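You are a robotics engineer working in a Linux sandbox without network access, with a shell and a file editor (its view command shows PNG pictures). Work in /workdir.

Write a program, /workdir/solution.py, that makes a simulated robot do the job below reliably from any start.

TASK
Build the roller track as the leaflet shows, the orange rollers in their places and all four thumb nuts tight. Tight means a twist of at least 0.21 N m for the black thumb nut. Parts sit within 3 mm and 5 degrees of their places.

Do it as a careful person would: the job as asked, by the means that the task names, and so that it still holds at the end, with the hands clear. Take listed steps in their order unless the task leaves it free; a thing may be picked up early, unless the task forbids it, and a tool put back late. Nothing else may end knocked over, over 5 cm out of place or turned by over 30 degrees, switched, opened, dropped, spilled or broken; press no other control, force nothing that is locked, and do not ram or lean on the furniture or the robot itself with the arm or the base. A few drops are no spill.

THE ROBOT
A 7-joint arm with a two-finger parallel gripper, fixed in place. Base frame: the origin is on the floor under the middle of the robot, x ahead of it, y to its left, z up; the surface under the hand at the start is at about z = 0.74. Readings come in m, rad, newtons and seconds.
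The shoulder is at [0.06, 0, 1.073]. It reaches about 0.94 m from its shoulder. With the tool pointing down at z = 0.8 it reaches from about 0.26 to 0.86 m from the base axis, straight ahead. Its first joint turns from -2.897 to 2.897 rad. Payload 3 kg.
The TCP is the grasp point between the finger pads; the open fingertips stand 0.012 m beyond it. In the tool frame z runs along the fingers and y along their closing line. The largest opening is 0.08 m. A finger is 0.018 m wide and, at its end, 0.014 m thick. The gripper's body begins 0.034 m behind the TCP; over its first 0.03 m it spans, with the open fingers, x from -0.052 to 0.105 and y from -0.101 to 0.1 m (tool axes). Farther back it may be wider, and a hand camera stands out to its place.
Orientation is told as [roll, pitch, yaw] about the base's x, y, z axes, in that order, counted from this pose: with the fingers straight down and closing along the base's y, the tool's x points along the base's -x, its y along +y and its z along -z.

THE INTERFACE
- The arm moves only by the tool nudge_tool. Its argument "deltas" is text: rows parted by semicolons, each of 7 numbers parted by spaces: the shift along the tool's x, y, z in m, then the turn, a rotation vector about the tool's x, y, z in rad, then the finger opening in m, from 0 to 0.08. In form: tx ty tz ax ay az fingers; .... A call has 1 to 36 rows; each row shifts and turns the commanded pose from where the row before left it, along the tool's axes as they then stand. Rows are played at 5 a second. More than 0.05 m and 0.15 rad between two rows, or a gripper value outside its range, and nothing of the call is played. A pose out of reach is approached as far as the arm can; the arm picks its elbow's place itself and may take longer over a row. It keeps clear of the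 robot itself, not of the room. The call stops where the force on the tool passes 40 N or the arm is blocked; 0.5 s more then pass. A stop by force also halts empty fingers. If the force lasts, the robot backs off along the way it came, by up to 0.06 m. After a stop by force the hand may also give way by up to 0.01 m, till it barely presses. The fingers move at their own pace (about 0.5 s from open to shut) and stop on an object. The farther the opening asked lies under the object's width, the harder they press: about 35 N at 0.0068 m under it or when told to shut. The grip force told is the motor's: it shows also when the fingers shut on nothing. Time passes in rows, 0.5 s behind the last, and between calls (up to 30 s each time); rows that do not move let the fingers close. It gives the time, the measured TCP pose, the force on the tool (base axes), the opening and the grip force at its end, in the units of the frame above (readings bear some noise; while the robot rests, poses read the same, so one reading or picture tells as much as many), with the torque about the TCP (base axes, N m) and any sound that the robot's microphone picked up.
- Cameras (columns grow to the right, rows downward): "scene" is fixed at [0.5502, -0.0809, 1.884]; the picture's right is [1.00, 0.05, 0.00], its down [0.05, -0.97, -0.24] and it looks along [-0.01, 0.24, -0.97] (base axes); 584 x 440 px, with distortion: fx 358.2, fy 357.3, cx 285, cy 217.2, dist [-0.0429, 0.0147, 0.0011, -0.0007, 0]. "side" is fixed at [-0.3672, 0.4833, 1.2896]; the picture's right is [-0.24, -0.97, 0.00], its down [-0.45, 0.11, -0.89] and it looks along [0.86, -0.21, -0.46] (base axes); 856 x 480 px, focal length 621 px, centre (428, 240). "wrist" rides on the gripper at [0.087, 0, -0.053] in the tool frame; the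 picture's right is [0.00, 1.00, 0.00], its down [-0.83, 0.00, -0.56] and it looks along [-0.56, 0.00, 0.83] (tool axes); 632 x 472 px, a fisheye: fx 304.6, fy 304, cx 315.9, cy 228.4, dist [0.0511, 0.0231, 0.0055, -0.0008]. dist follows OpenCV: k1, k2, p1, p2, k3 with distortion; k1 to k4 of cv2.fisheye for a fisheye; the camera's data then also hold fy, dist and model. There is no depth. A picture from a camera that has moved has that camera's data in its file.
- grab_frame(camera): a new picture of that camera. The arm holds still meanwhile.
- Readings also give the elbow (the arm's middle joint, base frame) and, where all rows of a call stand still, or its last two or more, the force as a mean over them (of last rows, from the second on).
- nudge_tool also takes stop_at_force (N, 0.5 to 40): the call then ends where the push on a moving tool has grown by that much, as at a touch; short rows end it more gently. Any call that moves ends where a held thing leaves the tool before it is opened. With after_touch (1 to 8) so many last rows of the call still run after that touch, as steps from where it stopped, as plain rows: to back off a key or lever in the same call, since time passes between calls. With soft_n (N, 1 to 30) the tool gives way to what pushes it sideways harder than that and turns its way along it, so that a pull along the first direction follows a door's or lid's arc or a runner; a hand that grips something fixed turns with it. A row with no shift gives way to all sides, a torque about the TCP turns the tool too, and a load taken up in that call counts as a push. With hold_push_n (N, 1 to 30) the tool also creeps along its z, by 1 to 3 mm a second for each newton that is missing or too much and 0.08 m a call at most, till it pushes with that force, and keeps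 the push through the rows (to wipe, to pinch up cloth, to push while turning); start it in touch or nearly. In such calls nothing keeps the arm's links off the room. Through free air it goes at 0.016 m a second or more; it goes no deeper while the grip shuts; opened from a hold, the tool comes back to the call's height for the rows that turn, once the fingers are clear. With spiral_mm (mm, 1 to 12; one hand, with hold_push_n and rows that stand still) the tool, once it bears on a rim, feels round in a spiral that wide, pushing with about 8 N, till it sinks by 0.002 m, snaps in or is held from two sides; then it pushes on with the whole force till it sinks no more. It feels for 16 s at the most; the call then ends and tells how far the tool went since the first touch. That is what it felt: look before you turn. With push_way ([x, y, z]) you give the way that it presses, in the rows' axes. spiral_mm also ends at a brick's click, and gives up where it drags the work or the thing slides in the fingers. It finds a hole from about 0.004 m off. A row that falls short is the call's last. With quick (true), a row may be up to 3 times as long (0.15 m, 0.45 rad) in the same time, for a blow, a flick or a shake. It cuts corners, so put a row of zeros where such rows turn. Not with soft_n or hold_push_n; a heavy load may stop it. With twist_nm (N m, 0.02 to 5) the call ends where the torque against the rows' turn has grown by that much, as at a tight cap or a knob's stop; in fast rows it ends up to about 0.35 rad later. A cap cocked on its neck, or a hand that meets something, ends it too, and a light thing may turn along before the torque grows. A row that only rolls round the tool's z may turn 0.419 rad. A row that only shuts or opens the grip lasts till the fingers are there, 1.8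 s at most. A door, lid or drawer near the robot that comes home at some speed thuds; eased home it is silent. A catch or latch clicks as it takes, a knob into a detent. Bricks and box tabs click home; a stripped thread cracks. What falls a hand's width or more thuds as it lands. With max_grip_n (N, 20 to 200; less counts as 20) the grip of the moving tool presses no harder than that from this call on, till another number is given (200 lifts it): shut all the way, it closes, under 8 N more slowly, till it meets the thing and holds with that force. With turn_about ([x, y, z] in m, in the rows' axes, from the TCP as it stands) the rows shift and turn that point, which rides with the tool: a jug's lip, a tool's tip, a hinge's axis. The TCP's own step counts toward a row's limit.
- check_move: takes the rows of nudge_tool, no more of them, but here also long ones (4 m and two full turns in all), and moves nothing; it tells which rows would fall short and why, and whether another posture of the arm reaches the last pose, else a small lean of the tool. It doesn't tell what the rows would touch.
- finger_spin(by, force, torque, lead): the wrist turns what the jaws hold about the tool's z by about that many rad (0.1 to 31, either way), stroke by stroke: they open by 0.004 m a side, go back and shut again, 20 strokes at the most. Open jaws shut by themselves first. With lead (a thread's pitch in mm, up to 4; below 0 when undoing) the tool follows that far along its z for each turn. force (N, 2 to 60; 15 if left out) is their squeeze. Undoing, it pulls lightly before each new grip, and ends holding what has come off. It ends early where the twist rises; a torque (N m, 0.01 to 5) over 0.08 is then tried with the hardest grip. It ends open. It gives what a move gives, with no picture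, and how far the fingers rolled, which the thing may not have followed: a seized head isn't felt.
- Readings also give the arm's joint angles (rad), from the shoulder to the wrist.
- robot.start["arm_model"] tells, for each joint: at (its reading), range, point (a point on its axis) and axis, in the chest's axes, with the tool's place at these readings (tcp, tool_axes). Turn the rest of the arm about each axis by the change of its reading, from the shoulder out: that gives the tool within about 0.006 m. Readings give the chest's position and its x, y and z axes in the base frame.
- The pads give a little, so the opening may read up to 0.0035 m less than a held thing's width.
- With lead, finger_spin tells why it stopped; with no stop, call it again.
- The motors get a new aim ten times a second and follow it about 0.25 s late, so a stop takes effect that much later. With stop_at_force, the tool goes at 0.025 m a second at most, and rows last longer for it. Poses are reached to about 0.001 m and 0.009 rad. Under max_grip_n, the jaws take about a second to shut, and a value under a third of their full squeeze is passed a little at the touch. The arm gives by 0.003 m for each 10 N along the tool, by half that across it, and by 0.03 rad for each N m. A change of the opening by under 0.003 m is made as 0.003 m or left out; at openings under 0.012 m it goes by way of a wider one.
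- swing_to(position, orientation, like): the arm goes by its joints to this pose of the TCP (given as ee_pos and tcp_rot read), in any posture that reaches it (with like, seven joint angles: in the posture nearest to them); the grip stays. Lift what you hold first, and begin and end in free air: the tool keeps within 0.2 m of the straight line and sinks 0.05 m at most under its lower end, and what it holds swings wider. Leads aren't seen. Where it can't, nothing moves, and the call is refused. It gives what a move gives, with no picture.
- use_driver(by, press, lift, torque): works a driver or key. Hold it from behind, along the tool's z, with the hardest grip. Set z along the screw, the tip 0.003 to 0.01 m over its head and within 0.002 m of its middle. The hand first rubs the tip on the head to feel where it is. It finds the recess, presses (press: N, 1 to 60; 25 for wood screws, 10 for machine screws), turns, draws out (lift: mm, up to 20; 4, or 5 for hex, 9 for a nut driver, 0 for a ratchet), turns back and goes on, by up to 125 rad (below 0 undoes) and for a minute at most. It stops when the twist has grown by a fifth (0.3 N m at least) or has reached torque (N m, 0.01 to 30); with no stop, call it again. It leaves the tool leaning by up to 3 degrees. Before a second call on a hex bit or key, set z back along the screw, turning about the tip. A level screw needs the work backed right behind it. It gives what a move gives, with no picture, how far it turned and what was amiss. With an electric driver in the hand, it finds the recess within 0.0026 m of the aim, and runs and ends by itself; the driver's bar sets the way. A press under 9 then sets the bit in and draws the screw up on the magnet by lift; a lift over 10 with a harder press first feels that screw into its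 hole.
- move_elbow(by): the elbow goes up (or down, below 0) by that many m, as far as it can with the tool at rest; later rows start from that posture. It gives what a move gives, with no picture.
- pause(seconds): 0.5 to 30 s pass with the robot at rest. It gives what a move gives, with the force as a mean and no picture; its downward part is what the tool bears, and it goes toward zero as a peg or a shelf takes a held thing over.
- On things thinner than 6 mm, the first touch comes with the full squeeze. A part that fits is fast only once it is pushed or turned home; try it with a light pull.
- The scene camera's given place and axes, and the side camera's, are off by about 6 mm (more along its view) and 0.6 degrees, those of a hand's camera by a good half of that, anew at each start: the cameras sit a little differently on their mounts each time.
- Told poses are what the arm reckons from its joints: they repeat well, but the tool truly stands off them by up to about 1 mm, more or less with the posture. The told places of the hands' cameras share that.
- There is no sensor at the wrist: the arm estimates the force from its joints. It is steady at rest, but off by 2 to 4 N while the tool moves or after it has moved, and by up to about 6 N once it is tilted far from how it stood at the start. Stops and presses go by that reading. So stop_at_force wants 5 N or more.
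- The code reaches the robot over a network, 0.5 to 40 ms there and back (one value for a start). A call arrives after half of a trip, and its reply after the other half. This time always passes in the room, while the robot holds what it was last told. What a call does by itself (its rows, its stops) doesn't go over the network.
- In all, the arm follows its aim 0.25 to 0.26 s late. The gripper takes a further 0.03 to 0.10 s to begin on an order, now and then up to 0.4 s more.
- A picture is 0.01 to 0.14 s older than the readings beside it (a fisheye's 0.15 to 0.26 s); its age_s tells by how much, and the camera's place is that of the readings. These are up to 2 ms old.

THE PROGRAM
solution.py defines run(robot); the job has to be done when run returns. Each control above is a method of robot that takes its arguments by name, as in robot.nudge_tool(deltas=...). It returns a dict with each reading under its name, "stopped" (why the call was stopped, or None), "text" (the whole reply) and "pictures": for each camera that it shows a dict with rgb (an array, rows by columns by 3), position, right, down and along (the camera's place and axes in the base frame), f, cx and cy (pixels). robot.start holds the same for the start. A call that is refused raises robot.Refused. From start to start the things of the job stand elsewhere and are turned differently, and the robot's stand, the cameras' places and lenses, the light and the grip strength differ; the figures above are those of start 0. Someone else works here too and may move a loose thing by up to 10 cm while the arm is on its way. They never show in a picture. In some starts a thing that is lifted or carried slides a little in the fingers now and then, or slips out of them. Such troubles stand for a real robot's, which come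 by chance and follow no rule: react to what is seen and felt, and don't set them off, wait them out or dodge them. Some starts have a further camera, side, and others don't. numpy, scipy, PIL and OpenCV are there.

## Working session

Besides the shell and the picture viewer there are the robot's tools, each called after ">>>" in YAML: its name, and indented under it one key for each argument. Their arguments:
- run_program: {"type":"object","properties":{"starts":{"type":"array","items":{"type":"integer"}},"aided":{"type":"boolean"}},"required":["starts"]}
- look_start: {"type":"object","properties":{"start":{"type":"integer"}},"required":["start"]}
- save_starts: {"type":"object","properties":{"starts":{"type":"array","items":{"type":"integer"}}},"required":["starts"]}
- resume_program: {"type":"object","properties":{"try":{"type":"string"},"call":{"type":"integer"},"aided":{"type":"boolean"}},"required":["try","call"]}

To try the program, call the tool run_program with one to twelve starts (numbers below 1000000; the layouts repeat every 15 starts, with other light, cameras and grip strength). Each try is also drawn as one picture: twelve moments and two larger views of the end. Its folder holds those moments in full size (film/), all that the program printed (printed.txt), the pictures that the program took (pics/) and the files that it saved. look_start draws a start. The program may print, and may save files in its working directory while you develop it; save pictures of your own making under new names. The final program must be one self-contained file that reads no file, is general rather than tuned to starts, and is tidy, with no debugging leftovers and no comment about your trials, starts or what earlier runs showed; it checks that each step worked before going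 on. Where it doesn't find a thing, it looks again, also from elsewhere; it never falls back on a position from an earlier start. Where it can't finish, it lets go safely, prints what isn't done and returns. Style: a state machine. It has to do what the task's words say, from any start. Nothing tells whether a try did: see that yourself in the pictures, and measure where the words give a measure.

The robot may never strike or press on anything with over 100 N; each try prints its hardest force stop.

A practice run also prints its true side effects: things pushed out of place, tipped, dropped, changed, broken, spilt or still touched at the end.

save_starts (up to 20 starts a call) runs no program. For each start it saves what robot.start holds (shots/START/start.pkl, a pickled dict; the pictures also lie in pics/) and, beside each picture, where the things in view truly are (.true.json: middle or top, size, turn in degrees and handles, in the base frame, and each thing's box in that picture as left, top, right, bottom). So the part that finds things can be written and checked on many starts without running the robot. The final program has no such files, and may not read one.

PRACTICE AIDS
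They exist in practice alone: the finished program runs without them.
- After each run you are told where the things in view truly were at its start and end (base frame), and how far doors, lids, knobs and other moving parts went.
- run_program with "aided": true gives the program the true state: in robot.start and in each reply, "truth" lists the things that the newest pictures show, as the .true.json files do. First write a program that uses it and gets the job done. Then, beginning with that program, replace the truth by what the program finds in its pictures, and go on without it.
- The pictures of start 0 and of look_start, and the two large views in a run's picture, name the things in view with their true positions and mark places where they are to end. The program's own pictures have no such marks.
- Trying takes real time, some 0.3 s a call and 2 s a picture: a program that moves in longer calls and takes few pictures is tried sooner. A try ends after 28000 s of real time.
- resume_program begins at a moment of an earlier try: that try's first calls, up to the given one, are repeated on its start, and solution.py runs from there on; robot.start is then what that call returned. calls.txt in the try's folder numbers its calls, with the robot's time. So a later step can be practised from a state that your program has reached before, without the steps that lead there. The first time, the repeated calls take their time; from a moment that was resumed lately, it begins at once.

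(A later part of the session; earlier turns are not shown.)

```bash
cd /workdir && cat src/a_geometry.py src/b_view.py
```

```text
import copy
from contextlib import suppress
from dataclasses import dataclass
from enum import Enum, auto
from functools import cache, cached_property, partial
from itertools import product

import cv2
import numpy as np
from scipy.ndimage import maximum_filter
from scipy.optimize import linear_sum_assignment
from scipy.spatial.transform import Rotation

# ------------------------------------------------------------------ geometry

X, Y, Z = np.eye(3)
DEG = np.pi / 180
FINGERS_DOWN = np.diag([-1.0, 1.0, -1.0])


def turn(vector):
    return Rotation.from_rotvec(vector).as_matrix()


def turn_of(matrix):
    return Rotation.from_matrix(matrix).as_rotvec()


def turn_between(a, b):
    """The shortest turn that takes one direction to another."""
    axis = np.cross(a, b)
    return turn(unit(axis) * np.arctan2(np.linalg.norm(axis), a @ b))


def pose(place=(0, 0, 0), axes=np.eye(3)):
    result = np.eye(4)
    result[:3, :3], result[:3, 3] = axes, place
    return result


def flat_pose(place, yaw):
    return pose(place, turn(Z * yaw))


def inverse(a):
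    return pose(-a[:3, :3].T @ a[:3, 3], a[:3, :3].T)


def apply(a, points):
    return np.asarray(points) @ a[:3, :3].T + a[:3, 3]


def shifted(a, step):
    return pose(a[:3, 3] + step, a[:3, :3])


def raised(a, by):
    return shifted(a, Z * by)


def changed(a, step):
    """The pose after a shift and a turn along and about its own axes."""
    return a @ pose(step[:3], turn(step[3:6]))


def yaw_of(a):
    return np.arctan2(a[1, 0], a[0, 0])


def wrap(angle):
    return (angle + np.pi) % (2 * np.pi) - np.pi


def heading(yaw):
    return np.array([np.cos(yaw), np.sin(yaw), 0.0])


def unit(vectors):
    return vectors / np.maximum(np.linalg.norm(vectors, axis=-1, keepdims=True), 1e-12)


def gap(a, b):
    """The level distance between two points."""
    return float(np.hypot(a[0] - b[0], a[1] - b[1]))


def hand_axes(yaw, tilt=0.0, lean=0.0):
    """Tool axes: the camera faces along yaw, tilt raises its side, lean swings the fingers to the left."""
    return turn(Z * yaw) @ turn(X * lean) @ turn(Y * tilt) @ FINGERS_DOWN


@dataclass
class Box:
    pose: np.ndarray
    half: np.ndarray

    @staticmethod
    def spanning(xs, ys, zs):
        ends = np.array([xs, ys, zs], float)
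        return Box(pose(ends.mean(1)), abs(ends[:, 1] - ends[:, 0]) / 2)

    def at(self, carrier):
        return Box(carrier @ self.pose, self.half)

    def grown(self, margin):
        return Box(self.pose, self.half + margin)

    def pieces(self, most):
        """The corners of each piece, when the box is cut into pieces no longer than most."""
        cuts = np.stack(np.meshgrid(*[np.linspace(-h, h, int(2 * h / most) + 2) for h in self.half]), -1)
        corners = np.lib.stride_tricks.sliding_window_view(apply(self.pose, cuts), (2, 2, 2), (0, 1, 2))
        return corners.reshape(-1, 3, 8).transpose(0, 2, 1)

    def distance(self, points):
        """Signed distances of the points from the surface."""
        over = abs(apply(inverse(self.pose), points)) - self.half
        return np.linalg.norm(np.maximum(over, 0), axis=-1) + np.minimum(over.max(-1), 0)

    def blocks(self, eye, points, beyond=1.0):
        """Which sight lines from the eye to the points, prolonged by that factor, meet the box."""
        into = inverse(self.pose)
        start = apply(into, eye)
        way = apply(into, points) - start
        way = np.where(abs(way) < 1e-12, 1e-12, way)
        a, b = (-self.half - start) / way, (self.half - start) / way
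        enter, leave = np.minimum(a, b).max(-1), np.maximum(a, b).min(-1)
        return (enter < leave) & (enter < beyond) & (leave > 0)

    def skin(self, step):
        """Points all over the surface."""
        ticks = [np.linspace(-h, h, int(2 * h / step) + 2) for h in self.half]
        faces = [np.stack(np.meshgrid(*[tick[[0, -1]] if k == flat else tick for k, tick in enumerate(ticks)]), -1)
                 for flat in range(3)]
        return apply(self.pose, np.concatenate([face.reshape(-1, 3) for face in faces]))


def cylinder_skin(axis, radius, half, step):
    """Points all over a cylinder about an axis through the origin."""
    angle = np.arange(0, 2 * np.pi, step / radius)[:, None]
    spokes = np.cos(angle) * Y + np.sin(angle) * np.cross(axis, Y)
    rings = [(radius, along) for along in np.linspace(-half, half, int(2 * half / step) + 2)]
    rings += [(size, along) for size in np.arange(0, radius, step) for along in (-half, half)]
    return np.concatenate([size * spokes + along * axis for size, along in rings])


def hidden(boxes, eye, points, beyond=1.0):
    result = np.zeros(np.shape(points)[:-1], bool)
    for box in boxes:
        result |= box.blocks(eye, points, beyond)
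    return result


# ------------------------------------------------------------------ the robot's build

SHOULDER = np.array([0.06, 0.0, 1.073])
FINGERTIP = 0.012
CAMERA_IN_HAND = pose([0.0866, 0.0, -0.0532], np.array([[0, -0.827, -0.5622], [1, 0, 0], [0, -0.5622, 0.827]]))
HAND_BODY = [Box.spanning((-0.023, 0.023), (-0.102, 0.102), (-0.050, -0.034)),
             Box.spanning((-0.029, 0.029), (-0.104, 0.104), (-0.100, -0.050))]
PALM = Box.spanning((-0.023, 0.020), (-0.104, 0.104), (-0.100, -0.035))
HAND_FITTINGS = [Box.spanning((-0.053, -0.025), (-0.018, 0.018), (-0.085, -0.041)),
                 Box.spanning((0.073, 0.114), (-0.015, 0.015), (-0.087, -0.046)),
                 Box.spanning((0.025, 0.080), (-0.008, 0.008), (-0.100, -0.068)),
                 Box.spanning((-0.050, 0.050), (-0.050, 0.050), (-0.220, -0.100))]


def finger_boxes(opening):
    boxes = []
    for side in (-1, 1):
        for thick, ys, zs in ((0.009, (0.0, 0.0145), (-0.006, FINGERTIP)), (0.010, (0.006, 0.021), (-0.015, -0.004)),
                              (0.011, (0.012, 0.027), (-0.034, -0.013))):
            boxes.append(Box.spanning((-thick, thick), side * (opening / 2 + np.array(ys)), zs))
    return boxes


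def wrist_of(tools):
    """Where the wrist is, from the shoulder, at one pose of the tool or at many."""
    return tools[..., :3, 3] - 0.207 * tools[..., :3, 2] - SHOULDER


def reach_left(tools):
    """How much farther the arm could stretch."""
    wrist = wrist_of(tools)
    along = (wrist * tools[..., :3, 2]).sum(-1)
    return 0.7194 - np.hypot(np.sqrt((wrist ** 2).sum(-1) - along ** 2) - 0.088, along)


def bearing(tools):
    """The direction from the shoulder to the wrist."""
    wrist = wrist_of(tools)
    return np.arctan2(wrist[..., 1], wrist[..., 0])


def wrist_turn(tools):
    """How far the hand is turned from facing away from the shoulder, counted the way its last joint can go."""
    return wrap(np.arctan2(-tools[..., 0, 1], tools[..., 1, 1]) - bearing(tools) - 0.785) + 0.785

# ------------------------------------------------------------------ pictures and edge fitting

BLUE = (-1.0, 0.0, 1.0)
YELLOW = (0.0, 1.0, -1.6)
RED = (1.0, -2.0, 0.0)
BRIGHT = (0.5, 0.5, 0.5)
DARK = (-0.8, -0.7, -0.4)
BLUE_BLACK = (-2.2, 0.0, 1.4)
DULL = (-0.7, -1.0, 0.8)
ANY = (0.0, 0.0, 0.0)


def sample(image, pixels):
    """An image's values at a table of pixels."""
    if pixels.size == 0:
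        return np.zeros(pixels.shape[:2] + image.shape[2:])
    return cv2.remap(image, np.ascontiguousarray(pixels, np.float32), None, cv2.INTER_LINEAR)


def contrast(inner, outer, colour, light):
    """How clearly the two sides of edges differ in the way that their colours ask for, at this brightness."""
    drop = inner - outer
    return np.where(colour.any(-1), (drop * colour).sum(-1), np.linalg.norm(drop, axis=-1)) / np.sqrt(light + 20)


class View:
    """A picture with its camera. For the wrist camera, mount is its true pose within its told pose."""

    def __init__(self, picture, mount=np.eye(4), opening=None):
        axes = np.array([picture["right"], picture["down"], picture["along"]], float).T
        self.told = pose(picture["position"], Rotation.from_matrix(axes).as_matrix())
        self.pose = self.told @ mount
        self.focal = np.array([picture["f"], picture.get("fy", picture["f"])], float)
        self.centre = np.array([picture["cx"], picture["cy"]], float)
        self.dist = np.array(picture.get("dist", np.zeros(5)), float)
        self.fisheye = picture.get("model") == "fisheye"
        self.image = cv2.GaussianBlur(np.asarray(picture["rgb"], np.float32), (0, 0), 0.7)
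        self.tool = None if opening is None else self.told @ inverse(CAMERA_IN_HAND)
        self.covers = []      # boxes whose whole part of the picture is left out
        self.blockers = []    # boxes that hide what lies behind them
        if opening is not None:
            self.covers = [box.grown(0.0008).at(self.tool) for box in finger_boxes(opening)]
            self.covers.append(PALM.at(self.tool))

    @property
    def eye(self):
        return self.pose[:3, 3]

    @cached_property
    def clear(self):
        """For each pixel, whether it shows the room rather than the hand."""
        mask = self.holds(np.dstack(np.meshgrid(*map(np.arange, self.image.shape[1::-1])))).astype(np.float32)
        for box in self.covers:
            for corners in self.project(box.pieces(0.03)):
                cv2.fillConvexPoly(mask, cv2.convexHull(corners.astype(np.int32)), 0)
        return mask

    def moved(self, new_pose):
        other = copy.copy(self)
        other.pose = new_pose
        other.__dict__.pop("clear", None)
        return other

    def without(self, boxes):
        """The view, less the parts of its picture that show the boxes."""
        other = self.moved(self.pose)
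        other.covers = [*self.covers, *boxes]
        return other

    def behind(self, boxes):
        """The view, less whatever the boxes hide."""
        other = copy.copy(self)
        other.blockers = [*self.blockers, *boxes]
        return other

    def project(self, points):
        x, y, z = np.moveaxis(apply(inverse(self.pose), points), -1, 0)
        k = self.dist
        if self.fisheye:
            radius = np.hypot(x, y) + 1e-12
            angle = np.minimum(np.arctan2(radius, z), 1.5)
            scale = angle * np.polyval([k[3], k[2], k[1], k[0], 1], angle ** 2) / radius
            a, b = x * scale, y * scale
        else:
            z = np.maximum(z, 0.6 * np.hypot(x, y) + 1e-6)
            a, b = x / z, y / z
            r2 = a * a + b * b
            scale = np.polyval([k[4], k[1], k[0], 1], r2)
            a, b = (a * scale + 2 * k[2] * a * b + k[3] * (r2 + 2 * a * a),
                    b * scale + k[2] * (r2 + 2 * b * b) + 2 * k[3] * a * b)
        return np.stack([a, b], -1) * self.focal + self.centre

    def holds(self, pixels, border=3):
        """Which pixels lie within the picture."""
        size = np.array(self.image.shape[1::-1])
        inside = ((pixels > border) & (pixels < size - 1 - border)).all(-1)
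        if self.fisheye:
            inside &= np.linalg.norm(pixels - self.centre, axis=-1) < 1.17 * self.focal[0] - border
        return inside

    def sees(self, points):
        return self.holds(self.project(points)) & ~hidden(self.covers + self.blockers, self.eye, points)

    def colours(self, pixels):
        return sample(self.image, pixels)


@dataclass
class Edges:
    """Sample points on a shape's visible edges, in its own axes."""
    points: np.ndarray
    along: np.ndarray
    inward: np.ndarray
    colour: np.ndarray   # the mix of red, green and blue that is stronger on the inward side, or ANY
    group: np.ndarray

    @staticmethod
    def line(a, b, inward, count, colour=ANY, group=0):
        a, b = np.array(a, float), np.array(b, float)
        share = (np.arange(count)[:, None] + 0.7) / (count + 0.4)
        return Edges(a + share * (b - a), np.tile(unit(b - a), (count, 1)), np.tile(inward, (count, 1)),
                     np.tile(colour, (count, 1)), np.full(count, group))

    @staticmethod
    def circle(middle, axis, radius, count, colour=ANY, group=0, side=0):
        """A rim. Inward is toward its middle or, with side, along its axis."""
        u = unit(np.cross(axis, Y))
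        angle = (np.arange(count)[:, None] + 0.5) * 2 * np.pi / count
        spoke = np.cos(angle) * u + np.sin(angle) * np.cross(axis, u)
        return Edges(middle + radius * spoke, np.cross(axis, spoke), np.tile(side * axis, (count, 1)) if side else -spoke,
                     np.tile(colour, (count, 1)), np.full(count, group))

    @staticmethod
    def flanks(eye, axis, ends, radius, count, colour=ANY, group=0):
        """The two outlines of a cylinder about an axis through the origin."""
        toward = eye - (eye @ axis) * axis
        cosine = min(radius / max(np.linalg.norm(toward), 1e-6), 0.99)
        lines = []
        for sign in (-1, 1):
            spoke = cosine * unit(toward) + sign * np.sqrt(1 - cosine ** 2) * np.cross(axis, unit(toward))
            lines.append(Edges.line(ends[0] * axis + radius * spoke, ends[1] * axis + radius * spoke, -spoke, count,
                                    colour, group))
        return Edges.joined(lines)

    @staticmethod
    def silhouette(eye, surface, count, colour=ANY, group=0):
        """The outline of a stout solid about the origin, from points all over its surface."""
        u = unit(np.cross(eye, [0.1, 0.2, 0.9]))
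        v = np.cross(unit(eye), u)
        flat = (surface @ u + 1j * surface @ v) / ((eye - surface) @ unit(eye))
        sector = (np.angle(flat) % (2 * np.pi) * count / (2 * np.pi)).astype(int) % count
        order = np.lexsort((abs(flat), sector))
        rim = order[np.r_[np.diff(sector[order]) > 0, True]]
        way = np.roll(flat[rim], -1) - np.roll(flat[rim], 1)
        along = unit(way.real[:, None] * u + way.imag[:, None] * v)
        return Edges(surface[rim], along, np.cross(unit(eye), along), np.tile(colour, (len(rim), 1)),
                     np.full(len(rim), group))

    @staticmethod
    def joined(parts):
        return Edges(*[np.concatenate(values) for values in zip(*[vars(part).values() for part in parts])])

    def at(self, carrier):
        axes = carrier[:3, :3].T
        return Edges(apply(carrier, self.points), self.along @ axes, self.inward @ axes, self.colour, self.group)

    def only(self, keep):
        return Edges(*[values[keep] for values in vars(self).values()])

    def outward(self, eye):
        """Directions across the edges and across the sight lines, pointing off the inward side."""
        across = unit(np.cross(self.points - eye, self.along))
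        return across * -np.sign((across * self.inward).sum(1))[:, None]


def edges_in_view(view, outline, place):
    """The edges that the view shows of a shape at this pose, with their pixels and outward normals."""
    eye = apply(inverse(place), view.eye)
    edges = outline(eye)
    outward = edges.outward(eye)
    margin = outward * np.linalg.norm(edges.points - eye, axis=1)[:, None] * 2 / view.focal[0]
    keep = view.sees(apply(place, edges.points + margin)) & view.sees(apply(place, edges.points - margin))
    edges, outward = edges.only(keep), outward[keep]
    pixels = view.project(apply(place, edges.points))
    normals = unit(view.project(apply(place, edges.points + 1e-4 * edges.along)) - pixels)[:, ::-1] * [1, -1]
    normals *= np.sign(((view.project(apply(place, edges.points + 1e-4 * outward)) - pixels) * normals).sum(1))[:, None]
    return edges, pixels, normals


def edge_strength(view, edges, pixels, normals, reach):
    """How much like its edge the picture looks across each sample point: offsets in pixels, and strengths."""
    offsets = np.arange(-reach - 1, reach + 1.01, 0.5)
    spots = pixels[:, None] + offsets[None, :, None] * normals[:, None]
    sideways = normals[:, None, ::-1] * [1, -1]
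    profile = sum(view.colours(spots + k * sideways) for k in (-1, 0, 1)) / 3
    strength = contrast(profile[:, :-4], profile[:, 4:], edges.colour[:, None], profile.mean((1, 2))[:, None])
    return offsets[2:-2], strength * view.holds(spots[:, 2:-2], 1)


@dataclass
class Matches:
    edges: Edges
    pixels: np.ndarray
    normals: np.ndarray
    weights: np.ndarray

    def misses(self, view, place):
        return ((view.project(apply(place, self.edges.points)) - self.pixels) * self.normals).sum(1)


def match_edges(view, outline, place, reach):
    """For each visible sample point, the best edge in the picture within reach pixels of it."""
    edges, pixels, normals = edges_in_view(view, outline, place)
    offsets, strength = edge_strength(view, edges, pixels, normals, reach + 0.5)
    left, middle, right = strength[:, :-2], strength[:, 1:-1], strength[:, 2:]
    peaks = np.where((middle >= left) & (middle > right), middle, 0)
    best = np.argmax(peaks * np.exp(-0.5 * (offsets[1:-1] / reach) ** 2), axis=1)
    a, b, c, height = (values[np.arange(len(best)), best] for values in (left, middle, right, peaks))
    found = offsets[1:-1][best] + np.clip(0.25 * (a - c) / np.minimum(a - 2 * b + c, -1e-9), -0.5, 0.5)
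    return Matches(edges, pixels + found[:, None] * normals, normals, np.clip(height - 0.4, 0, 1))


def solve(misses, weights, start, spread, noise):
    """Robust least squares. misses(x) are in pixels, and x is held to zero with these standard deviations."""
    x = start.copy()
    now = misses(x)
    slopes = np.stack([(misses(x + 1e-5 * step) - now) / 1e-5 for step in np.eye(len(x))], 1)
    for _ in range(6):
        rest = now + slopes @ (x - start)
        trust = weights / (1 + (rest / noise) ** 2) ** 2
        normal = slopes.T @ (slopes * trust[:, None]) + np.diag(1 / spread ** 2)
        x -= np.linalg.solve(normal, slopes.T @ (trust * rest) + x / spread ** 2)
    return x, np.sqrt(np.diag(np.linalg.inv(normal)))


@dataclass
class Fit:
    pose: np.ndarray
    doubt: np.ndarray    # standard deviations of its shifts and turns
    hits: np.ndarray     # for each sample point, how well an edge lies on it
    groups: np.ndarray

    def share(self, *groups):
        """The share of the visible sample points (of these groups) that lie on an edge."""
        hits = self.hits[np.isin(self.groups, groups)] if groups else self.hits
        return float(hits.sum() / max(len(hits), 4))

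    def quality(self):
        """Like the share of all points, but small groups count for more."""
        return (self.share() + float(np.mean([self.share(group) for group in np.unique(self.groups)] or 0))) / 2


def fit_pose(views, outline, guess, spread, reaches=(6, 4, 2.5, 1.5, 1.5), start=None):
    """Lays a shape's edges onto the pictures. It may leave the guess by spread along and about its own axes."""
    x = np.zeros(6) if start is None else np.array(start, float)
    spread = np.maximum(spread, 1e-6)
    for reach in reaches:
        matches = [match_edges(view, outline, changed(guess, x), reach) for view in views]
        weights = np.concatenate([m.weights for m in matches])

        def misses(step):
            return np.concatenate([m.misses(view, changed(guess, step)) for m, view in zip(matches, views)])

        x, doubt = solve(misses, weights, x, spread, 0.6 * reach)
    hits = np.minimum(2 * weights, 1) * (abs(misses(x)) < 1.2)
    return Fit(changed(guess, x), doubt, hits, np.concatenate([m.edges.group for m in matches]))


def edges_met(view, outline, guess, steps, margin):
    """For each of many small changes of a pose (rows of steps), how many edges it meets, group by group."""
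    eye = apply(inverse(changed(guess, steps.mean(0))), view.eye)
    edges = outline(eye)
    across = edges.outward(eye) * (margin + np.linalg.norm(edges.points - eye, axis=1)[:, None] / view.focal[0])
    turns = Rotation.from_rotvec(-steps[:, 3:]).as_matrix()
    inner, outer = (view.project(apply(guess, points @ turns + steps[:, None, :3]))
                    for points in (edges.points - across, edges.points + across))
    sides = view.colours(inner), view.colours(outer)
    met = np.tanh(np.maximum(contrast(*sides, edges.colour, sum(sides).mean(-1) / 2), 0) / 4)
    seen = sample(view.clear, inner) * sample(view.clear, outer)
    groups = [seen * (edges.group == group) for group in np.unique(edges.group)]
    return sum((met * among).sum(1) / np.sqrt(among.sum(1) + 4) for among in groups)


def search_pose(views, outline, guess, steps, margin=0.0007):
    """The change of a pose, among the rows of steps, that meets the most edges."""
    scores = [sum(edges_met(view, outline, guess, some, margin) for view in views) for some in np.array_split(steps, 7)]
    return steps[np.concatenate(scores).argmax()]


def step_grid(**ranges):
    """Rows of pose changes, such as x=(limit, step), for the shifts x, y, z and the turns roll, pitch, yaw."""
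    axes = []
    for name in ("x", "y", "z", "roll", "pitch", "yaw"):
        limit, step = ranges.get(name, (0, 1))
        axes.append(np.arange(-round(limit / step), round(limit / step) + 1) * step)
    return np.stack(np.meshgrid(*axes, indexing="ij"), -1).reshape(-1, 6)
```

```bash
cd /workdir && cat src/c_shapes.py src/c_tparts.py src/d_arm.py src/e_map.py
```

```text
# ------------------------------------------------------------------ the track's frame

TABLE = 0.740
# The frame's own axes: the origin lies in the middle of its bars' top faces, x runs toward the end stop's slot.
FRAME_HEIGHT = 0.045
FRAME_END, BAR_INNER, BAR_OUTER, BAR_DEPTH = 0.161, 0.092, 0.114, 0.041
NOTCHES = -0.009 + 0.044 * np.arange(-3, 4)
SLOT = 0.149
STUDS = [np.array([x, y, 0.0]) for y in (-0.103, 0.103) for x in (-0.119, 0.101)]
STUD_TOP = 0.054
BARS = [Box.spanning((-FRAME_END, FRAME_END), (side * BAR_INNER, side * BAR_OUTER), (-BAR_DEPTH, 0)) for side in (-1, 1)]
STUD_BOXES = [Box(pose(stud + Z * STUD_TOP / 2), np.array([0.0045, 0.0045, STUD_TOP / 2])) for stud in STUDS]
CROSS_BARS = [Box.spanning((x - 0.0125, x + 0.0125), (-BAR_INNER, BAR_INNER), (-0.041, -0.024)) for x in (-0.119, 0.101)]
LONG_EDGE, END_EDGE, NOTCH_EDGE, SLOT_EDGE, STUD_EDGE, PART_EDGE = range(6)


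def frame_edges():
    lines = []
    cuts = [-FRAME_END, *[x + side * 0.0043 for x in NOTCHES for side in (-1, 1)], SLOT - 0.0043]
    for s in (-1, 1):
        inner, outer = s * BAR_INNER, s * BAR_OUTER
        lines.append(Edges.line((-FRAME_END, outer, 0), (cuts[-1], outer, 0), (0, -s, -1), 50, BLUE))
        for y, way in ((inner, s), (outer, -s)):
            lines.append(Edges.line((-FRAME_END, y, -BAR_DEPTH), (FRAME_END, y, -BAR_DEPTH), (0, way, 1), 50, BLUE))
        for a, b in zip(cuts[::2], cuts[1::2]):
            lines.append(Edges.line((a, inner, 0), (b, inner, 0), (0, s, -1), 5, BLUE))
        for x, way in ((-FRAME_END, 1), (FRAME_END, -1)):
            for z, up in ((0, -1), (-BAR_DEPTH, 1)):
                lines.append(Edges.line((x, inner, z), (x, outer, z), (way, 0, up), 7, BLUE, END_EDGE))
            for y, across in ((inner, s), (outer, -s)):
                lines.append(Edges.line((x, y, -BAR_DEPTH), (x, y, 0), (way, across, 0), 10, BLUE, END_EDGE))
        for way in (-1, 1):
            for x in NOTCHES + way * 0.0043:
                lines.append(Edges.line((x, inner, 0), (x, s * 0.104, 0), way * X, 3, (0, 0, 1), NOTCH_EDGE))
            x = SLOT + way * 0.0039
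            lines.append(Edges.line((x, inner, 0), (x, outer, 0), way * X, 6, (0, 0, 1), SLOT_EDGE))
    return Edges.joined(lines)


FRAME_EDGES = frame_edges()


def frame_outline(eye):
    """The blue bars' outline, and the rims of the notch walls that face the eye."""
    edges = FRAME_EDGES
    sight = edges.points - eye
    beside = edges.outward(eye)
    outline = ~hidden(BARS, eye, edges.points + 0.0002 * beside, 9)
    outline &= ~hidden(BARS, eye, edges.points + 0.01 * np.linalg.norm(sight, axis=1)[:, None] * beside, 9)
    facing = (sight * edges.inward).sum(1) > 0.25 * abs(sight[:, 2])
    keep = np.where(edges.group < NOTCH_EDGE, outline, facing)
    return edges.only(keep & ~hidden(STUD_BOXES + CROSS_BARS, eye, edges.points - 0.002 * unit(sight)))


def calibrate(views, frame):
    """Finds the wrist camera's true mount, and the frame's pose, from pictures of the frame from several sides."""
    spread = np.r_[[0.006] * 3, [0.015] * 3, 0.05, 0.05, 0.00003, 0.002, 0.002, 0.1, [0.0003] * 3 * len(views)]
    x = np.zeros(len(spread))

    def placed(x):
        return [view.moved(shifted(changed(view.told, x[:6]), x[12 + 3 * k:15 + 3 * k])) for k, view in enumerate(views)]

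    for reach in (9, 6, 4, 2.5, 1.5, 1.5):
        matches = [match_edges(view, frame_outline, changed(frame, x[6:12]), reach) for view in placed(x)]

        def misses(x):
            return np.concatenate([m.misses(view, changed(frame, x[6:12])) for m, view in zip(matches, placed(x))])

        weights = np.concatenate([m.weights for m in matches])
        x, doubt = solve(misses, weights, x, spread, 0.6 * reach)
    share = np.mean(np.minimum(2 * weights, 1) * (abs(misses(x)) < 1.2))
    return changed(np.eye(4), x[:6]), changed(frame, x[6:12]), share


# ------------------------------------------------------------------ the loose parts
# A part's origin lies in its middle. Long parts run along their x; spacers and nuts stand along their z.

SIDES, ENDS, HOLES = range(3)
HOLE_X = 0.110


def roller_outline(eye):
    """The tube's flanks, and the lines where it meets its black caps."""
    parts = [Edges.flanks(eye, X, (-0.084, 0.084), 0.014, 40, ANY, SIDES)]
    for s in (-1, 1):
        rim = Edges.circle(s * 0.085 * X, X, 0.014, 32, BRIGHT, ENDS, -s)
        parts.append(rim.only((rim.points * [0, 1, 1] * unit(eye - rim.points)).sum(1) > 0.003))
    return Edges.joined(parts)


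def plate_outline(profile, half_width, colour, eye):
    """The outline of a plate of one colour. Its profile is convex, and runs from x on toward z."""
    corners = np.insert(np.array(profile, float), 1, 0, axis=1)
    runs = np.roll(corners, -1, 0) - corners
    normals = unit(np.cross(Y, runs))
    facing = ((eye - corners) * normals).sum(1) > 0
    lines = []
    for k, (corner, run) in enumerate(zip(corners, runs)):
        if facing[k] != facing[k - 1]:
            lines.append(Edges.line(corner - 0.8 * half_width * Y, corner + 0.8 * half_width * Y,
                                    -normals[k] - normals[k - 1], 8, colour, ENDS))
        for side in (-Y, Y):
            if facing[k] != (eye @ side > half_width):
                start = corner + half_width * side
                lines.append(Edges.line(start, start + run, -normals[k] - side, int(np.linalg.norm(run) * 140) + 1,
                                        colour, SIDES if abs(run[0]) > 0.1 else ENDS))
    return Edges.joined(lines)


def bar_holes(height, colour):
    return [Edges.circle(np.array([s * HOLE_X, 0, height]), Z, 0.00495, 16, colour, HOLES) for s in (-1, 1)]


def keeper_outline(eye):
    top = [(-0.145, 0.0029), (0.145, 0.0029), (0.145, 0.003), (-0.145, 0.003)]
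    return Edges.joined([plate_outline(top, 0.011, ANY, eye), *bar_holes(0.003, DARK)])


def rail_outline(eye):
    profile = [(-0.145, -0.006), (0.145, -0.006), (0.145, 0.006), (-0.145, 0.006)]
    return Edges.joined([plate_outline(profile, 0.011, YELLOW, eye), *bar_holes(0.006, DULL)])


def stop_outline(eye, radius=0.009):
    arc = [(0.114 - radius * (1 - np.cos(a)), 0.0375 - radius * (1 - np.sin(a))) for a in np.linspace(0, np.pi / 2, 5)]
    return plate_outline([(-0.114, -0.0375), (0.114, -0.0375), *arc, *[(-x, z) for x, z in arc[::-1]]], 0.004, RED, eye)


def spacer_outline(eye):
    up = 1 if eye[2] > 0 else -1
    end = Z * up * 0.011
    rim = Edges.circle(end, Z, 0.009, 24, ANY, ENDS)
    foot = Edges.circle(-end, Z, 0.009, 24, ANY, ENDS)
    foot.inward = np.tile(Z * up, (24, 1))
    facing = (foot.points[:, :2] * (eye - foot.points)[:, :2]).sum(1) > 0.002 * np.linalg.norm(eye)
    parts = [rim.only(~facing), foot.only(facing)]
    if abs(eye[2]) - 0.011 > 0.25 * np.linalg.norm(eye):
        parts.append(Edges.circle(end, Z, 0.0048, 16, DARK, HOLES))
    else:
        parts[0] = rim.only(facing if abs(eye[2]) < 0.011 else ~facing)
    if np.hypot(*eye[:2]) > 0.25 * abs(eye[2]):
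        parts.append(Edges.flanks(eye, Z, (-0.010, 0.010), 0.009, int(10 * np.hypot(*unit(eye)[:2])), ANY, SIDES))
    return Edges.joined(parts)


def nut_surface(top=0.009, low=-0.0017, base=0.01305, lobe=0.00187, fillet=0.0024):
    angle = np.arange(192) * 2 * np.pi / 192
    spokes = np.stack([np.cos(angle), np.sin(angle), 0 * angle], 1)
    radius = base + lobe * abs(np.cos(4 * angle))[:, None]
    rings = [spokes * (radius - fillet * (1 - np.cos(a))) + Z * (top - fillet * (1 - np.sin(a))) for a in np.linspace(0, 1.5, 5)]
    rings += [spokes * radius + Z * z for z in np.linspace(low, top - fillet, 8)[:-1]]
    return np.concatenate(rings)


NUT_SURFACE = nut_surface()


def nut_outline(eye):
    parts = [Edges.silhouette(eye, NUT_SURFACE, 48, BLUE_BLACK, SIDES)]
    if eye[2] - 0.009 > 0.2 * np.linalg.norm(eye):
        parts.append(Edges.circle(Z * 0.009, Z, 0.0042, 16, (-1.5, -1.5, -1.5), HOLES))
    return Edges.joined(parts)


def leaflet_outline(eye):
    """The leaflet's origin lies in the middle of its bottom edge."""
    return Edges.joined([Edges.line((-0.21, 0, 0), (0.21, 0, 0), Z, 40, BRIGHT, SIDES),
                         *[Edges.line((s * 0.21, 0, 0), (s * 0.21, 0, 0.2), -s * X, 20, BRIGHT, ENDS) for s in (-1, 1)]])


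def board_outline(eye):
    return plate_outline([(-0.182, 0.0039), (0.182, 0.0039), (0.182, 0.004), (-0.182, 0.004)], 0.022, BRIGHT, eye)

# ------------------------------------------------------------------ moving the arm

ROW_SHIFT, ROW_TURN, ROWS_PER_CALL = 0.045, 0.14, 36
SHIFT_GRAIN, TURN_GRAIN = 0.0006, 0.005
WIDE = 0.08
PLAIN_POSTURE = (-0.4, 0.0, 2.4, 0.0, 1.1, 0.0)   # from the second joint on, with the elbow on top


def facing(tool):
    """The hand's yaw, counted on through the range of its last joint."""
    return bearing(tool) + wrist_turn(tool)


def between(start, goal, share):
    """A pose on the straight way between two, turning the way that the wrist can."""
    first, last = facing(start), facing(goal)
    a, b = turn(-Z * first) @ start[:3, :3], turn(-Z * last) @ goal[:3, :3]
    axes = turn(Z * (first + share * (last - first))) @ a @ turn(share * turn_of(a.T @ b))
    return pose(start[:3, 3] + share * (goal[:3, 3] - start[:3, 3]), axes)


def apart(a, b):
    """How far two poses differ, a tenth of a metre out from their origins."""
    return np.linalg.norm(a[:3, 3] - b[:3, 3]) + 0.1 * np.linalg.norm(a[:3, :3] - b[:3, :3]) / np.sqrt(2)


def steps_to(start, goal, shift=ROW_SHIFT, angle=ROW_TURN):
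    """Evenly spaced poses after start, up to goal."""
    marks = [between(start, goal, share) for share in np.linspace(0, 1, 9)]
    turning = 8 * max(np.linalg.norm(turn_of(a[:3, :3].T @ b[:3, :3])) for a, b in zip(marks, marks[1:]))
    count = int(max(np.linalg.norm(goal[:3, 3] - start[:3, 3]) / shift, turning / angle) - 1e-6) + 1
    return [between(start, goal, (k + 1) / count) for k in range(count)]


class Arm:
    """The robot's readings, and the pose and opening that it was last told to take."""

    def __init__(self, robot):
        self.robot = robot
        self.read(robot.start)
        self.aim = self.tool
        self.opening = WIDE
        self.mount = np.eye(4)

    def read(self, reply):
        self.tool = pose(reply["ee_pos"], Rotation.from_euler("xyz", reply["tcp_rot"]).as_matrix() @ FINGERS_DOWN)
        self.joints = reply["joint angles"]
        self.width = reply["width"]
        self.stopped = reply.get("stopped")
        self.text = reply.get("text", "")

    def play(self, poses, **options):
        """Goes through the poses, one a row. Tells whether nothing stopped it."""
        for first in range(0, len(poses), ROWS_PER_CALL):
            path = [self.aim, *poses[first:first + ROWS_PER_CALL]]
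            steps = [inverse(a) @ b for a, b in zip(path, path[1:])]
            steps = [np.r_[step[:3, 3], turn_of(step[:3, :3])] for step in steps]
            rows = [" ".join(f"{value:.6f}" for value in (*step, self.opening)) for step in steps]
            self.read(self.robot.nudge_tool(deltas="; ".join(rows), **options))
            self.aim = path[-1]
            if self.stopped:
                passed = [changed(a, share * step) for a, step in zip(path, steps) for share in np.linspace(0, 1, 21)]
                self.aim = min(passed, key=lambda a: apart(a, self.tool))
                if apart(self.aim, self.tool) > 0.004 or "now the measured one" in self.text:
                    self.aim = self.tool
                return False
            if "out of reach" in self.text:
                self.aim = self.tool
                return False
        return True

    def move(self, *goals, opening=None, shift=ROW_SHIFT, angle=ROW_TURN, rest=0, **options):
        """Goes straight from goal to goal, then stands still for rest rows."""
        if opening is not None:
            self.opening = opening
        poses = [self.aim]
        for goal in goals:
            poses += steps_to(poses[-1], goal, shift, angle)
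        return self.play(poses[1:] + [poses[-1]] * rest, **options)

    def settle(self, *goals, **options):
        """Moves through free air and comes to rest at the last goal, as exactly as the arm can."""
        for _ in range(3):
            if not self.move(*goals, rest=3, **options):
                return False
            shift = np.clip(self.aim[:3, 3] - self.tool[:3, 3], -SHIFT_GRAIN, SHIFT_GRAIN)
            twist = np.clip(turn_of(self.aim[:3, :3] @ self.tool[:3, :3].T), -TURN_GRAIN, TURN_GRAIN)
            self.aim = pose(self.tool[:3, 3] + shift, turn(twist) @ self.tool[:3, :3])
            goals = goals[-1:]
            if apart(self.aim, goals[0]) < 0.0003:
                break
        return True

    def feel_in(self):
        """Presses the held thing down lightly, and feels round for the way in."""
        self.move(rest=2, hold_push_n=8, spiral_mm=3, push_way=[float(value) for value in -self.aim[2, :3]])
        self.aim = self.tool

    def wound(self):
        """Whether the arm has drifted far from its plain posture, or has run a joint to its end."""
        return abs(self.joints[0] - bearing(self.tool)) > 1.2 or "at its end" in self.text

    def unwind(self, tool):
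        """Swings to a pose in free air, in the plain posture."""
        angles = Rotation.from_matrix(tool[:3, :3] @ FINGERS_DOWN).as_euler("xyz")
        with suppress(self.robot.Refused):
            self.read(self.robot.swing_to(position=tool[:3, 3].tolist(), orientation=angles.tolist(),
                                          like=[float(bearing(tool)), *PLAIN_POSTURE]))
            self.aim = self.tool

    def look(self):
        picture = self.robot.grab_frame(camera="wrist")["pictures"]["wrist"]
        return View(picture, self.mount, self.width)

# ------------------------------------------------------------------ maps of the table

HALF_TURN = np.arange(0, 180, 3) * DEG


class Map:
    """A square of the room, as seen from straight above at one height."""

    def __init__(self, middle, half, cell):
        self.cell = cell
        self.corner = np.array(middle[:2]) - half
        steps = np.arange(int(2 * half / cell) + 1) * cell
        self.grid = np.stack(np.meshgrid(*(self.corner[:, None] + steps)), -1)

    def points(self, height):
        return np.dstack([self.grid, np.full(self.grid.shape[:2], height)])

    def value(self, values, place):
        return sample(np.float32(values), np.array([[(place[:2] - self.corner) / self.cell]]))[0, 0]

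    def layer(self, view, height):
        """The view's colours at each cell, and where it has any."""
        pixels = view.project(self.points(height))
        sight = self.points(height) - view.eye
        return view.colours(pixels), sample(view.clear, pixels) * (unit(sight)[..., 2] ** 4 / (sight ** 2).sum(-1)).astype(np.float32)

    def blend(self, views, height, feature):
        """A feature of the colours, as a mean over the views in which near and steep ones count most."""
        total = weight = 0
        for view in views:
            colours, seen = self.layer(view, height)
            total, weight = total + seen * feature(colours), weight + seen
        return total / np.maximum(weight, 1e-6)

    def stencil(self, patches, yaw):
        """A filter from patches (x, y, length, width, weight), each of which gives its weighted mean."""
        size = int(max(np.hypot(abs(x) + a / 2, abs(y) + b / 2) for x, y, a, b, _ in patches) / self.cell) + 1
        u, v = np.meshgrid(*[np.arange(-size, size + 1) * self.cell] * 2)
        u, v = u * np.cos(yaw) + v * np.sin(yaw), v * np.cos(yaw) - u * np.sin(yaw)
        kernel = 0
        for x, y, length, width, weight in patches:
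            patch = np.clip((length / 2 - abs(u - x)) / self.cell + 0.5, 0, 1)
            patch *= np.clip((width / 2 - abs(v - y)) / self.cell + 0.5, 0, 1)
            kernel = kernel + weight * patch / patch.sum()
        return kernel.astype(np.float32)

    def matches(self, feature, patches, height, least, spacing, most, yaws=HALF_TURN, within=1):
        """The poses, with their scores, at which the patches fit the feature best."""
        scores = np.array([cv2.filter2D(feature, -1, self.stencil(patches, yaw), borderType=cv2.BORDER_CONSTANT)
                           for yaw in yaws])
        best = scores.max(0) * within
        rows, columns = np.nonzero((best > least) & (best == maximum_filter(best, int(spacing / self.cell) * 2 + 1)))
        found = [(float(best[r, c]), flat_pose([*self.grid[r, c], height], yaws[scores[:, r, c].argmax()]))
                 for r, c in zip(rows, columns)]
        return sorted(found, key=lambda match: -match[0])[:most]


def ramp(values, low, high):
    return np.clip((values - low) / (high - low), 0, 1)


def tints(colours):
    """The logarithms of red over green and of blue over green."""
    logs = np.log(colours + 4)
    return logs[..., 0] - logs[..., 1], logs[..., 2] - logs[..., 1]


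def blueness(colours):
    red, blue = tints(colours)
    return ramp(blue - red, 0.45, 0.75) * ramp(colours[..., 2], 30, 50)


def find_frame(views):
    """The frame's pose, or None."""
    chart = Map(SHOULDER, 1.0, 0.005)
    patches = [(0, side * 0.103, 0.32, 0.03, 0.5) for side in (-1, 1)] + [(0, 0, 0.32, 0.1, -0.3)]
    blue = chart.blend(views, TABLE + FRAME_HEIGHT - BAR_DEPTH / 2, blueness)
    steps = step_grid(x=(0.027, 0.003), y=(0.012, 0.004), yaw=(3 * DEG, 1.5 * DEG))
    for _, rough in chart.matches(blue, patches, TABLE + FRAME_HEIGHT, 0.45, 0.1, 3):
        fits = []
        for guess in (rough, changed(rough, np.r_[0, 0, 0, Z * np.pi])):
            start = search_pose(views, frame_outline, guess, steps, 0.0015)
            fits.append(fit_pose(views[-1:], frame_outline, guess, [0.03, 0.03, 0.01, 0.02, 0.02, 0.1], start=start))
        best = max(fits, key=lambda fit: 2 * fit.share() + fit.share(NOTCH_EDGE, SLOT_EDGE))
        if best.share() > 0.5:
            return best
    return None
```

```bash
cd /workdir && cat src/f_kinds.py src/g_survey.py
```

```text
# ------------------------------------------------------------------ kinds of parts, and the leaflet's plan

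# Shades: the ranges of red tint, blue tint and brightness, each against the table top.
GREY_SHADE = (-0.30, -0.06), (0.00, 0.32), (1.4, 9.0)
WHITE_SHADE = (-0.30, -0.05), (-0.02, 0.32), (1.8, 9.0)
BLACK_SHADE = (-0.30, -0.10), (0.08, 0.35), (0.2, 0.85)
ORANGE_SHADE = (0.28, 0.62), (-0.90, -0.20), (1.0, 4.0)
YELLOW_SHADE = (-0.06, 0.15), (-2.50, -0.50), (1.2, 6.0)
RED_SHADE = (0.62, 1.50), (-0.60, 0.10), (0.2, 1.5)
WOOD_SHADE = (-0.02, 0.15), (-0.35, -0.12), (1.4, 3.5)
PAPER_SHADE = (-0.25, -0.08), (-0.25, 0.20), (2.0, 9.0)
TABLE_SHADE = (-0.06, 0.15), (-0.15, 0.08), (0.35, 1.7)
SKIN_STEP = 0.0014


def bar_patches(length, width):
    """A bar, with other colours along its sides and past its ends."""
    return [(0, 0, length, width, 1), *[(0, s * (width / 2 + 0.008), length, 0.006, -0.35) for s in (-1, 1)],
            *[(s * (length / 2 + 0.012), 0, 0.018, width, -0.1) for s in (-1, 1)]]


def spot_patches(size):
    return [(0, 0, size, size, 1.25), (0, 0, 2.4 * size, 2.4 * size, -1.0)]


def turns(axis, degrees):
    return np.array([pose(axes=turn(axis * angle * DEG)) for angle in degrees])


def combined(firsts, seconds):
    return (firsts[:, None] @ seconds).reshape(-1, 4, 4)


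@dataclass
class Shape:
    outline: object
    half: tuple          # half its extent
    skin: np.ndarray
    twins: np.ndarray    # the turns that leave it as it is
    patches: list        # how it looks on a map
    support: float       # how high over the table its tray, rack or board holds its underside
    postures: tuple = (np.eye(4),)   # the ways in which it may lie
    spins: tuple = (0.0,)            # turns about its z at which its outline differs


@dataclass
class Grip:
    """How a part is held and put in."""
    width: float         # as the jaws read it
    opening: float       # of the fingers before and after
    level: float         # the height over the part's middle that the fingers aim at
    back: float          # how far the TCP stays behind that
    give: float          # how much higher it may be taken, if something is in the way
    tilts: tuple         # of the hand, in degrees
    offsets: tuple       # from the part's middle toward the camera
    mark: float          # the place along the part from which the camera can tell how it lies in the hand
    entry: float         # how far over its seat it begins to go in
    drop: float          # from how far over its seat it may be left to slide home
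    leans: tuple = (0,)  # by how many degrees it may lean sideways as it goes in
    aside: float = 0.0   # how far beside its seat it is held for a look, since it hides the seat from right above


@dataclass(eq=False)
class Kind:
    name: str
    shade: tuple
    shape: Shape
    grip: Grip = None
    tolerance: float = 0.003   # how far from its seat it may be seen to lie

    @property
    def small(self):
        return self.shape.half[0] < 0.02


def plate_shape(outline, half, support):
    return Shape(outline, half, Box(np.eye(4), np.array(half)).skin(SKIN_STEP), turns(Z, (0, 180)),
                 bar_patches(2 * half[0], 2 * half[1] - 0.002), support)


ALL_ROUND = turns(Z, range(0, 360, 15))
ROLLER_SHAPE = Shape(roller_outline, (0.103, 0.014, 0.014),
                     np.concatenate([cylinder_skin(X, 0.014, 0.089, SKIN_STEP), cylinder_skin(X, 0.004, 0.103, SKIN_STEP)]),
                     combined(turns(Z, (0, 180)), turns(X, range(-35, 36, 5))), bar_patches(0.17, 0.024), 0.012)
ROLLER_GRIP = Grip(0.0271, 0.032, 0.0, 0.003, 0.003, (-32, -20, -10, 0, 8, 15), (0, 0.012, 0.025, 0.04, 0.06, 0.075), 0.088, 0.010, 0.003)
NUT_SKIN = np.concatenate([cylinder_skin(Z, 0.0149, 0.0053, SKIN_STEP) + Z * 0.0037, cylinder_skin(Z, 0.007, 0.009, SKIN_STEP)])
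PLATE_TILTS = (-45, -36, -28, -20, -10, 0, 8, 15, 25)

GREY_ROLLER = Kind("grey roller", GREY_SHADE, ROLLER_SHAPE, ROLLER_GRIP)
ORANGE_ROLLER = Kind("orange roller", ORANGE_SHADE, ROLLER_SHAPE, ROLLER_GRIP)
END_STOP = Kind("end stop", RED_SHADE, plate_shape(stop_outline, (0.114, 0.004, 0.0375), 0.006),
                Grip(0.0079, 0.024, 0.025, 0.0, 0.004, PLATE_TILTS, (0, 0.015, 0.03, 0.045, 0.06, 0.075, 0.088, 0.098), 0.116, 0.028, 0.015),
                0.002)
KEEPER = Kind("keeper", GREY_SHADE, plate_shape(keeper_outline, (0.145, 0.011, 0.003), 0.014),
              Grip(0.0215, 0.032, 0.0, 0.003, 0.008, PLATE_TILTS, (0, 0.022, 0.033, 0.044), 0.117, 0.054, 0.042, (0, -4, 4, -7, 7, -10, 10, -12, 12), 0.035))
RAIL = Kind("rail", YELLOW_SHADE, plate_shape(rail_outline, (0.145, 0.011, 0.006), 0.014),
            Grip(0.0215, 0.034, 0.0, 0.001, 0.010, PLATE_TILTS, (0, 0.015, 0.03, 0.045, 0.06, 0.085), 0.117, 0.026, 0.014, (0, -3, 3, -6, 6, -8, 8), 0.035))
SPACER = Kind("spacer", WHITE_SHADE,
              Shape(spacer_outline, (0.009, 0.009, 0.011), cylinder_skin(Z, 0.009, 0.011, SKIN_STEP),
                    combined(turns(X, (0, 180)), ALL_ROUND), spot_patches(0.017), 0.008,
                    (np.eye(4), *combined(turns(Z, range(0, 180, 23)), turns(Y, [90])))),
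              Grip(0.017, 0.030, 0.0, 0.005, 0.009, (-60, -50, -20, -15, -8, 0, 10, 20, 30, 70), (0,), 0.0, 0.048, 0.036))
NUT = Kind("thumb nut", BLACK_SHADE,
           Shape(nut_outline, (0.014, 0.014, 0.009), NUT_SKIN, ALL_ROUND,
                 spot_patches(0.024), 0.008, (np.eye(4), *combined(turns(Z, range(0, 360, 30)), turns(Y, [38]))),
                 (0.0, -15 * DEG, 15 * DEG)),
           Grip(0.028, 0.040, 0.0035, 0.003, 0.006, (-40, -30, -20, -15, -8, 0, 10, 20, 30, 40), (0,), 0.0, 0.0067, 0.001))
BOARD = Kind("peg board", WOOD_SHADE, plate_shape(board_outline, (0.182, 0.022, 0.004), 0.0))
PEGS = np.concatenate([cylinder_skin(Z, 0.0035, 0.0045, SKIN_STEP) + [x, 0, 0.0085] for x in 0.048 * np.arange(-3.5, 4)])
STRIPS = np.concatenate([Box.spanning((x - 0.011, x + 0.011), (-0.06, 0.06), (-0.001, 0)).skin(SKIN_STEP) for x in (-0.07, 0.07)])

SHELVES = [pose([-0.031, y, 0.011]) for y in (-0.03, 0.03)]   # where keepers can wait, on top of the rollers

THREAD_PITCH = 0.00125
THREAD_LENGTH = 0.0073   # a nut slips onto its stud as far as this over where it is tight


@dataclass(eq=False)
class Part:
    kind: Kind
    pose: np.ndarray
    is_seat: bool = False    # it stands for the place where such a part is to go

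    def at(self, carrier):
        return Part(self.kind, carrier @ self.pose, self.is_seat)

    @property
    def box(self):
        return Box(self.pose, np.array(self.kind.shape.half))

    @property
    def solid(self):
        """The box that hides what lies behind the part."""
        return Box(self.pose, self.box.half - (0.014 * X if self.kind.shape is ROLLER_SHAPE else 0))

    @property
    def skin(self):
        return apply(self.pose, self.kind.shape.skin)

    @property
    def ends(self):
        """The points at which it goes into its seat."""
        return apply(self.pose, np.outer([0] if self.kind.small else [-0.1, 0.1], X))

    def covers(self, other):
        """Whether the two are of one kind and in one place, as seen from above."""
        return self.kind is other.kind and gap(self.pose[:3, 3], other.pose[:3, 3]) < 0.012

    def distance(self, other):
        """How far its ends lie from those of another part, at the most."""
        return min(np.linalg.norm(self.ends - ends, axis=1).max() for ends in (other.ends, other.ends[::-1]))


def leaflet_steps():
    """The leaflet's steps in their order, each as the seats that it fills, in the frame's axes."""
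    def on_bars(kind, height):
        return [Part(kind, pose([-0.009, y, height]), True) for y in (-0.103, 0.103)]

    def on_studs(kind, height):
        return [Part(kind, pose(stud + Z * height), True) for stud in STUDS]

    rollers = [Part(ORANGE_ROLLER if k in (4, 6) else GREY_ROLLER, flat_pose([x, 0, -0.006], np.pi / 2), True)
               for k, x in enumerate(NOTCHES)]
    return [rollers, [Part(END_STOP, flat_pose([SLOT, 0, 0.0095], np.pi / 2), True)], on_bars(KEEPER, 0.003),
            on_studs(SPACER, 0.017), on_bars(RAIL, 0.034), on_studs(NUT, 0.049 + THREAD_LENGTH)]



# ------------------------------------------------------------------ finding things

def likeness(shade, table):
    """A function that tells, from 0 to 1, how well colours fit a shade."""
    def feature(colours):
        (red, blue), (table_red, table_blue) = tints(colours), tints(table)
        values = red - table_red, blue - table_blue, colours[..., 1] / table[1]
        result = np.float32(1)
        for value, (low, high), soft in zip(values, shade, (0.05, 0.07, 0.25 * shade[2][0])):
            result = result * ramp(value, low - soft, low) * ramp(-value, -high - soft, -high)
        return result
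    return feature


def nearest_views(views, place, count):
    seeing = [view for view in views if view.sees(place[None])[0]]
    return sorted(seeing, key=lambda view: np.linalg.norm(view.eye - place))[:count]


def refit(views, part, spread, steps=None):
    """Fits a part near its pose, starting from there and from the best of some steps away."""
    shape = part.kind.shape
    starts = [np.zeros(6)] + ([] if steps is None else [search_pose(views[:3], shape.outline, part.pose, steps)])
    spread = np.r_[spread[:5], 0.5 * (len(shape.spins) > 1) if part.kind.small else spread[5]]
    best = max((fit_pose(views, shape.outline, part.pose, spread, (4, 2.5, 1.5, 1.5), start + np.r_[0, 0, 0, Z * spin])
                for start in starts for spin in shape.spins), key=Fit.quality)
    if part.kind.small:
        best.pose[:3, :3] = turn_between(part.pose[:3, 2], best.pose[:3, 2]) @ part.pose[:3, :3]
    return best


def at_rest(part):
    """The part, set level on the table or on its support, if it nearly lies so. Otherwise the very same part."""
    up = part.pose[:3, 2]
    on_side = part.kind is SPACER and abs(up[2]) < 0.25
    goal = unit(up * [1, 1, 0]) if on_side else Z * np.sign(up[2])
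    level = Part(part.kind, pose(part.pose[:3, 3], turn_between(up, goal) @ part.pose[:3, :3]))
    fall = min(level.skin[:, 2].min() - TABLE - np.array([0, part.kind.shape.support]), key=abs)
    if abs(fall) < 0.003 and (on_side or abs(up[2]) > np.cos((9 if part.kind.small else 1.5) * DEG)):
        return Part(part.kind, raised(level.pose, -fall))
    return part


class Survey:
    """Pictures of the table from several places, and what can be found in them."""

    def __init__(self, views, middle, table):
        self.views = views
        self.table = table
        self.chart = Map(middle, 0.75, 0.003)
        bare = cv2.erode((self.shown(TABLE_SHADE, TABLE) > 0.7).astype(np.uint8), np.ones((3, 3)))
        patches = cv2.findContours(bare, cv2.RETR_EXTERNAL, cv2.CHAIN_APPROX_SIMPLE)[0]
        hull = cv2.convexHull(np.concatenate([patch for patch in patches if cv2.contourArea(patch) > 200]))
        self.top = cv2.dilate(cv2.fillConvexPoly(np.zeros(bare.shape, np.float32), hull, 1), np.ones((3, 3)))
        self.top *= np.linalg.norm(self.chart.grid - SHOULDER[:2], axis=-1) < 0.95

    def shown(self, shade, height):
        return self.chart.blend(self.views, height, likeness(shade, self.table))

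    def leave_out(self, boxes):
        self.views = [view.without(boxes) for view in self.views]

    def over(self, frame, solids):
        """The same survey, for what lies on the frame or within it."""
        other = copy.copy(self)
        other.views = [view.behind(solids) for view in self.views]
        other.top = (abs(apply(inverse(frame), self.chart.points(TABLE))[..., :2]) < (FRAME_END + 0.04, BAR_OUTER + 0.04)).all(-1)
        return other

    def fit(self, kind, rough):
        """The best fit of a thing near a place where its shade shows."""
        views = nearest_views(self.views, rough[:3, 3], 5)
        if kind.small:
            steps = step_grid(x=(0.004, 0.002), y=(0.004, 0.002), z=(0.004, 0.004))
            spread = [0.006, 0.006, 0.006, 0.15, 0.15, 0]
        else:
            steps = step_grid(x=(0.009, 0.003), y=(0.009, 0.003), z=(0.015, 0.005), yaw=(1.5 * DEG, 1.5 * DEG))
            spread = [0.01, 0.01, 0.015, 0.01, 0.05, 0.05]
        fits = []
        for posture in kind.shape.postures if len(views) > 1 else ():
            fits.append(refit(views, Part(kind, rough @ posture), spread, steps))
            if fits[-1].quality() > 0.9:
                break
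        return max(fits, key=Fit.quality, default=None)

    def find(self, kind, count, known=(), lift=0.0):
        """Up to count more things of a kind, which lie about this much higher than usual."""
        def new(place):
            free = all(gap(place, part.pose[:3, 3]) > 0.015 and part.box.distance(place) > 0.001 for part in same + found)
            return free and self.chart.value(self.top, place) > 0.5

        same, found = [part for part in known if part.kind is kind], []
        if count > 0:
            height = TABLE + kind.shape.support * (0.4 if kind.small else 1) + kind.shape.half[2] + lift
            feature = self.shown(kind.shade, height + 0.6 * kind.shape.half[2])
            for score, rough in self.chart.matches(feature, kind.shape.patches, height, 0.3, 0.015, count + len(same) + 4,
                                                   [0.0] if kind.small else HALF_TURN, self.top):
                fit = self.fit(kind, rough) if len(found) < count and new(rough[:3, 3]) else None
                if fit and fit.quality() + 0.3 * score > 0.79 and new(fit.pose[:3, 3]):
                    found.append(at_rest(Part(kind, fit.pose)))
        return found

    def find_leaflet(self, frame):
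        """The box that holds the leaflet, which leans behind the frame, or None."""
        away = frame[:3, 1] * np.sign(frame[:3, 1] @ (frame[:3, 3] - SHOULDER))
        patches = [(0, 0.02, 0.42, 0.03, 1), (0, -0.01, 0.42, 0.016, -0.7), *[(x, 0.02, 0.03, 0.03, -0.15) for x in (-0.23, 0.23)]]
        yaws = np.arctan2(-away[0], away[1]) + np.arange(-44, 45, 2) * DEG
        for _, rough in self.chart.matches(self.shown(PAPER_SHADE, TABLE + 0.005), patches, TABLE, 0.4, 0.1, 3, yaws, self.top):
            fit = fit_pose(self.views, leaflet_outline, rough @ turns(X, [-30])[0], [0.02, 0.02, 0.01, 0.1, 0.001, 0.05],
                           (14, 10, 6, 4, 2, 1.5))
            if fit.share() > 0.4:
                return Box.spanning((-0.212, 0.212), (-0.001, 0.26), (-0.008, 0.31)).at(fit.pose)
        return None

    def find_wood(self):
        """The cells that show the tray or the rack."""
        wood = (self.shown(WOOD_SHADE, TABLE + 0.012) * self.top > 0.5).astype(np.uint8)
        wood = cv2.morphologyEx(cv2.morphologyEx(wood, cv2.MORPH_OPEN, np.ones((2, 2))), cv2.MORPH_CLOSE, np.ones((13, 13)))
        return self.chart.points(TABLE)[wood > 0]
```

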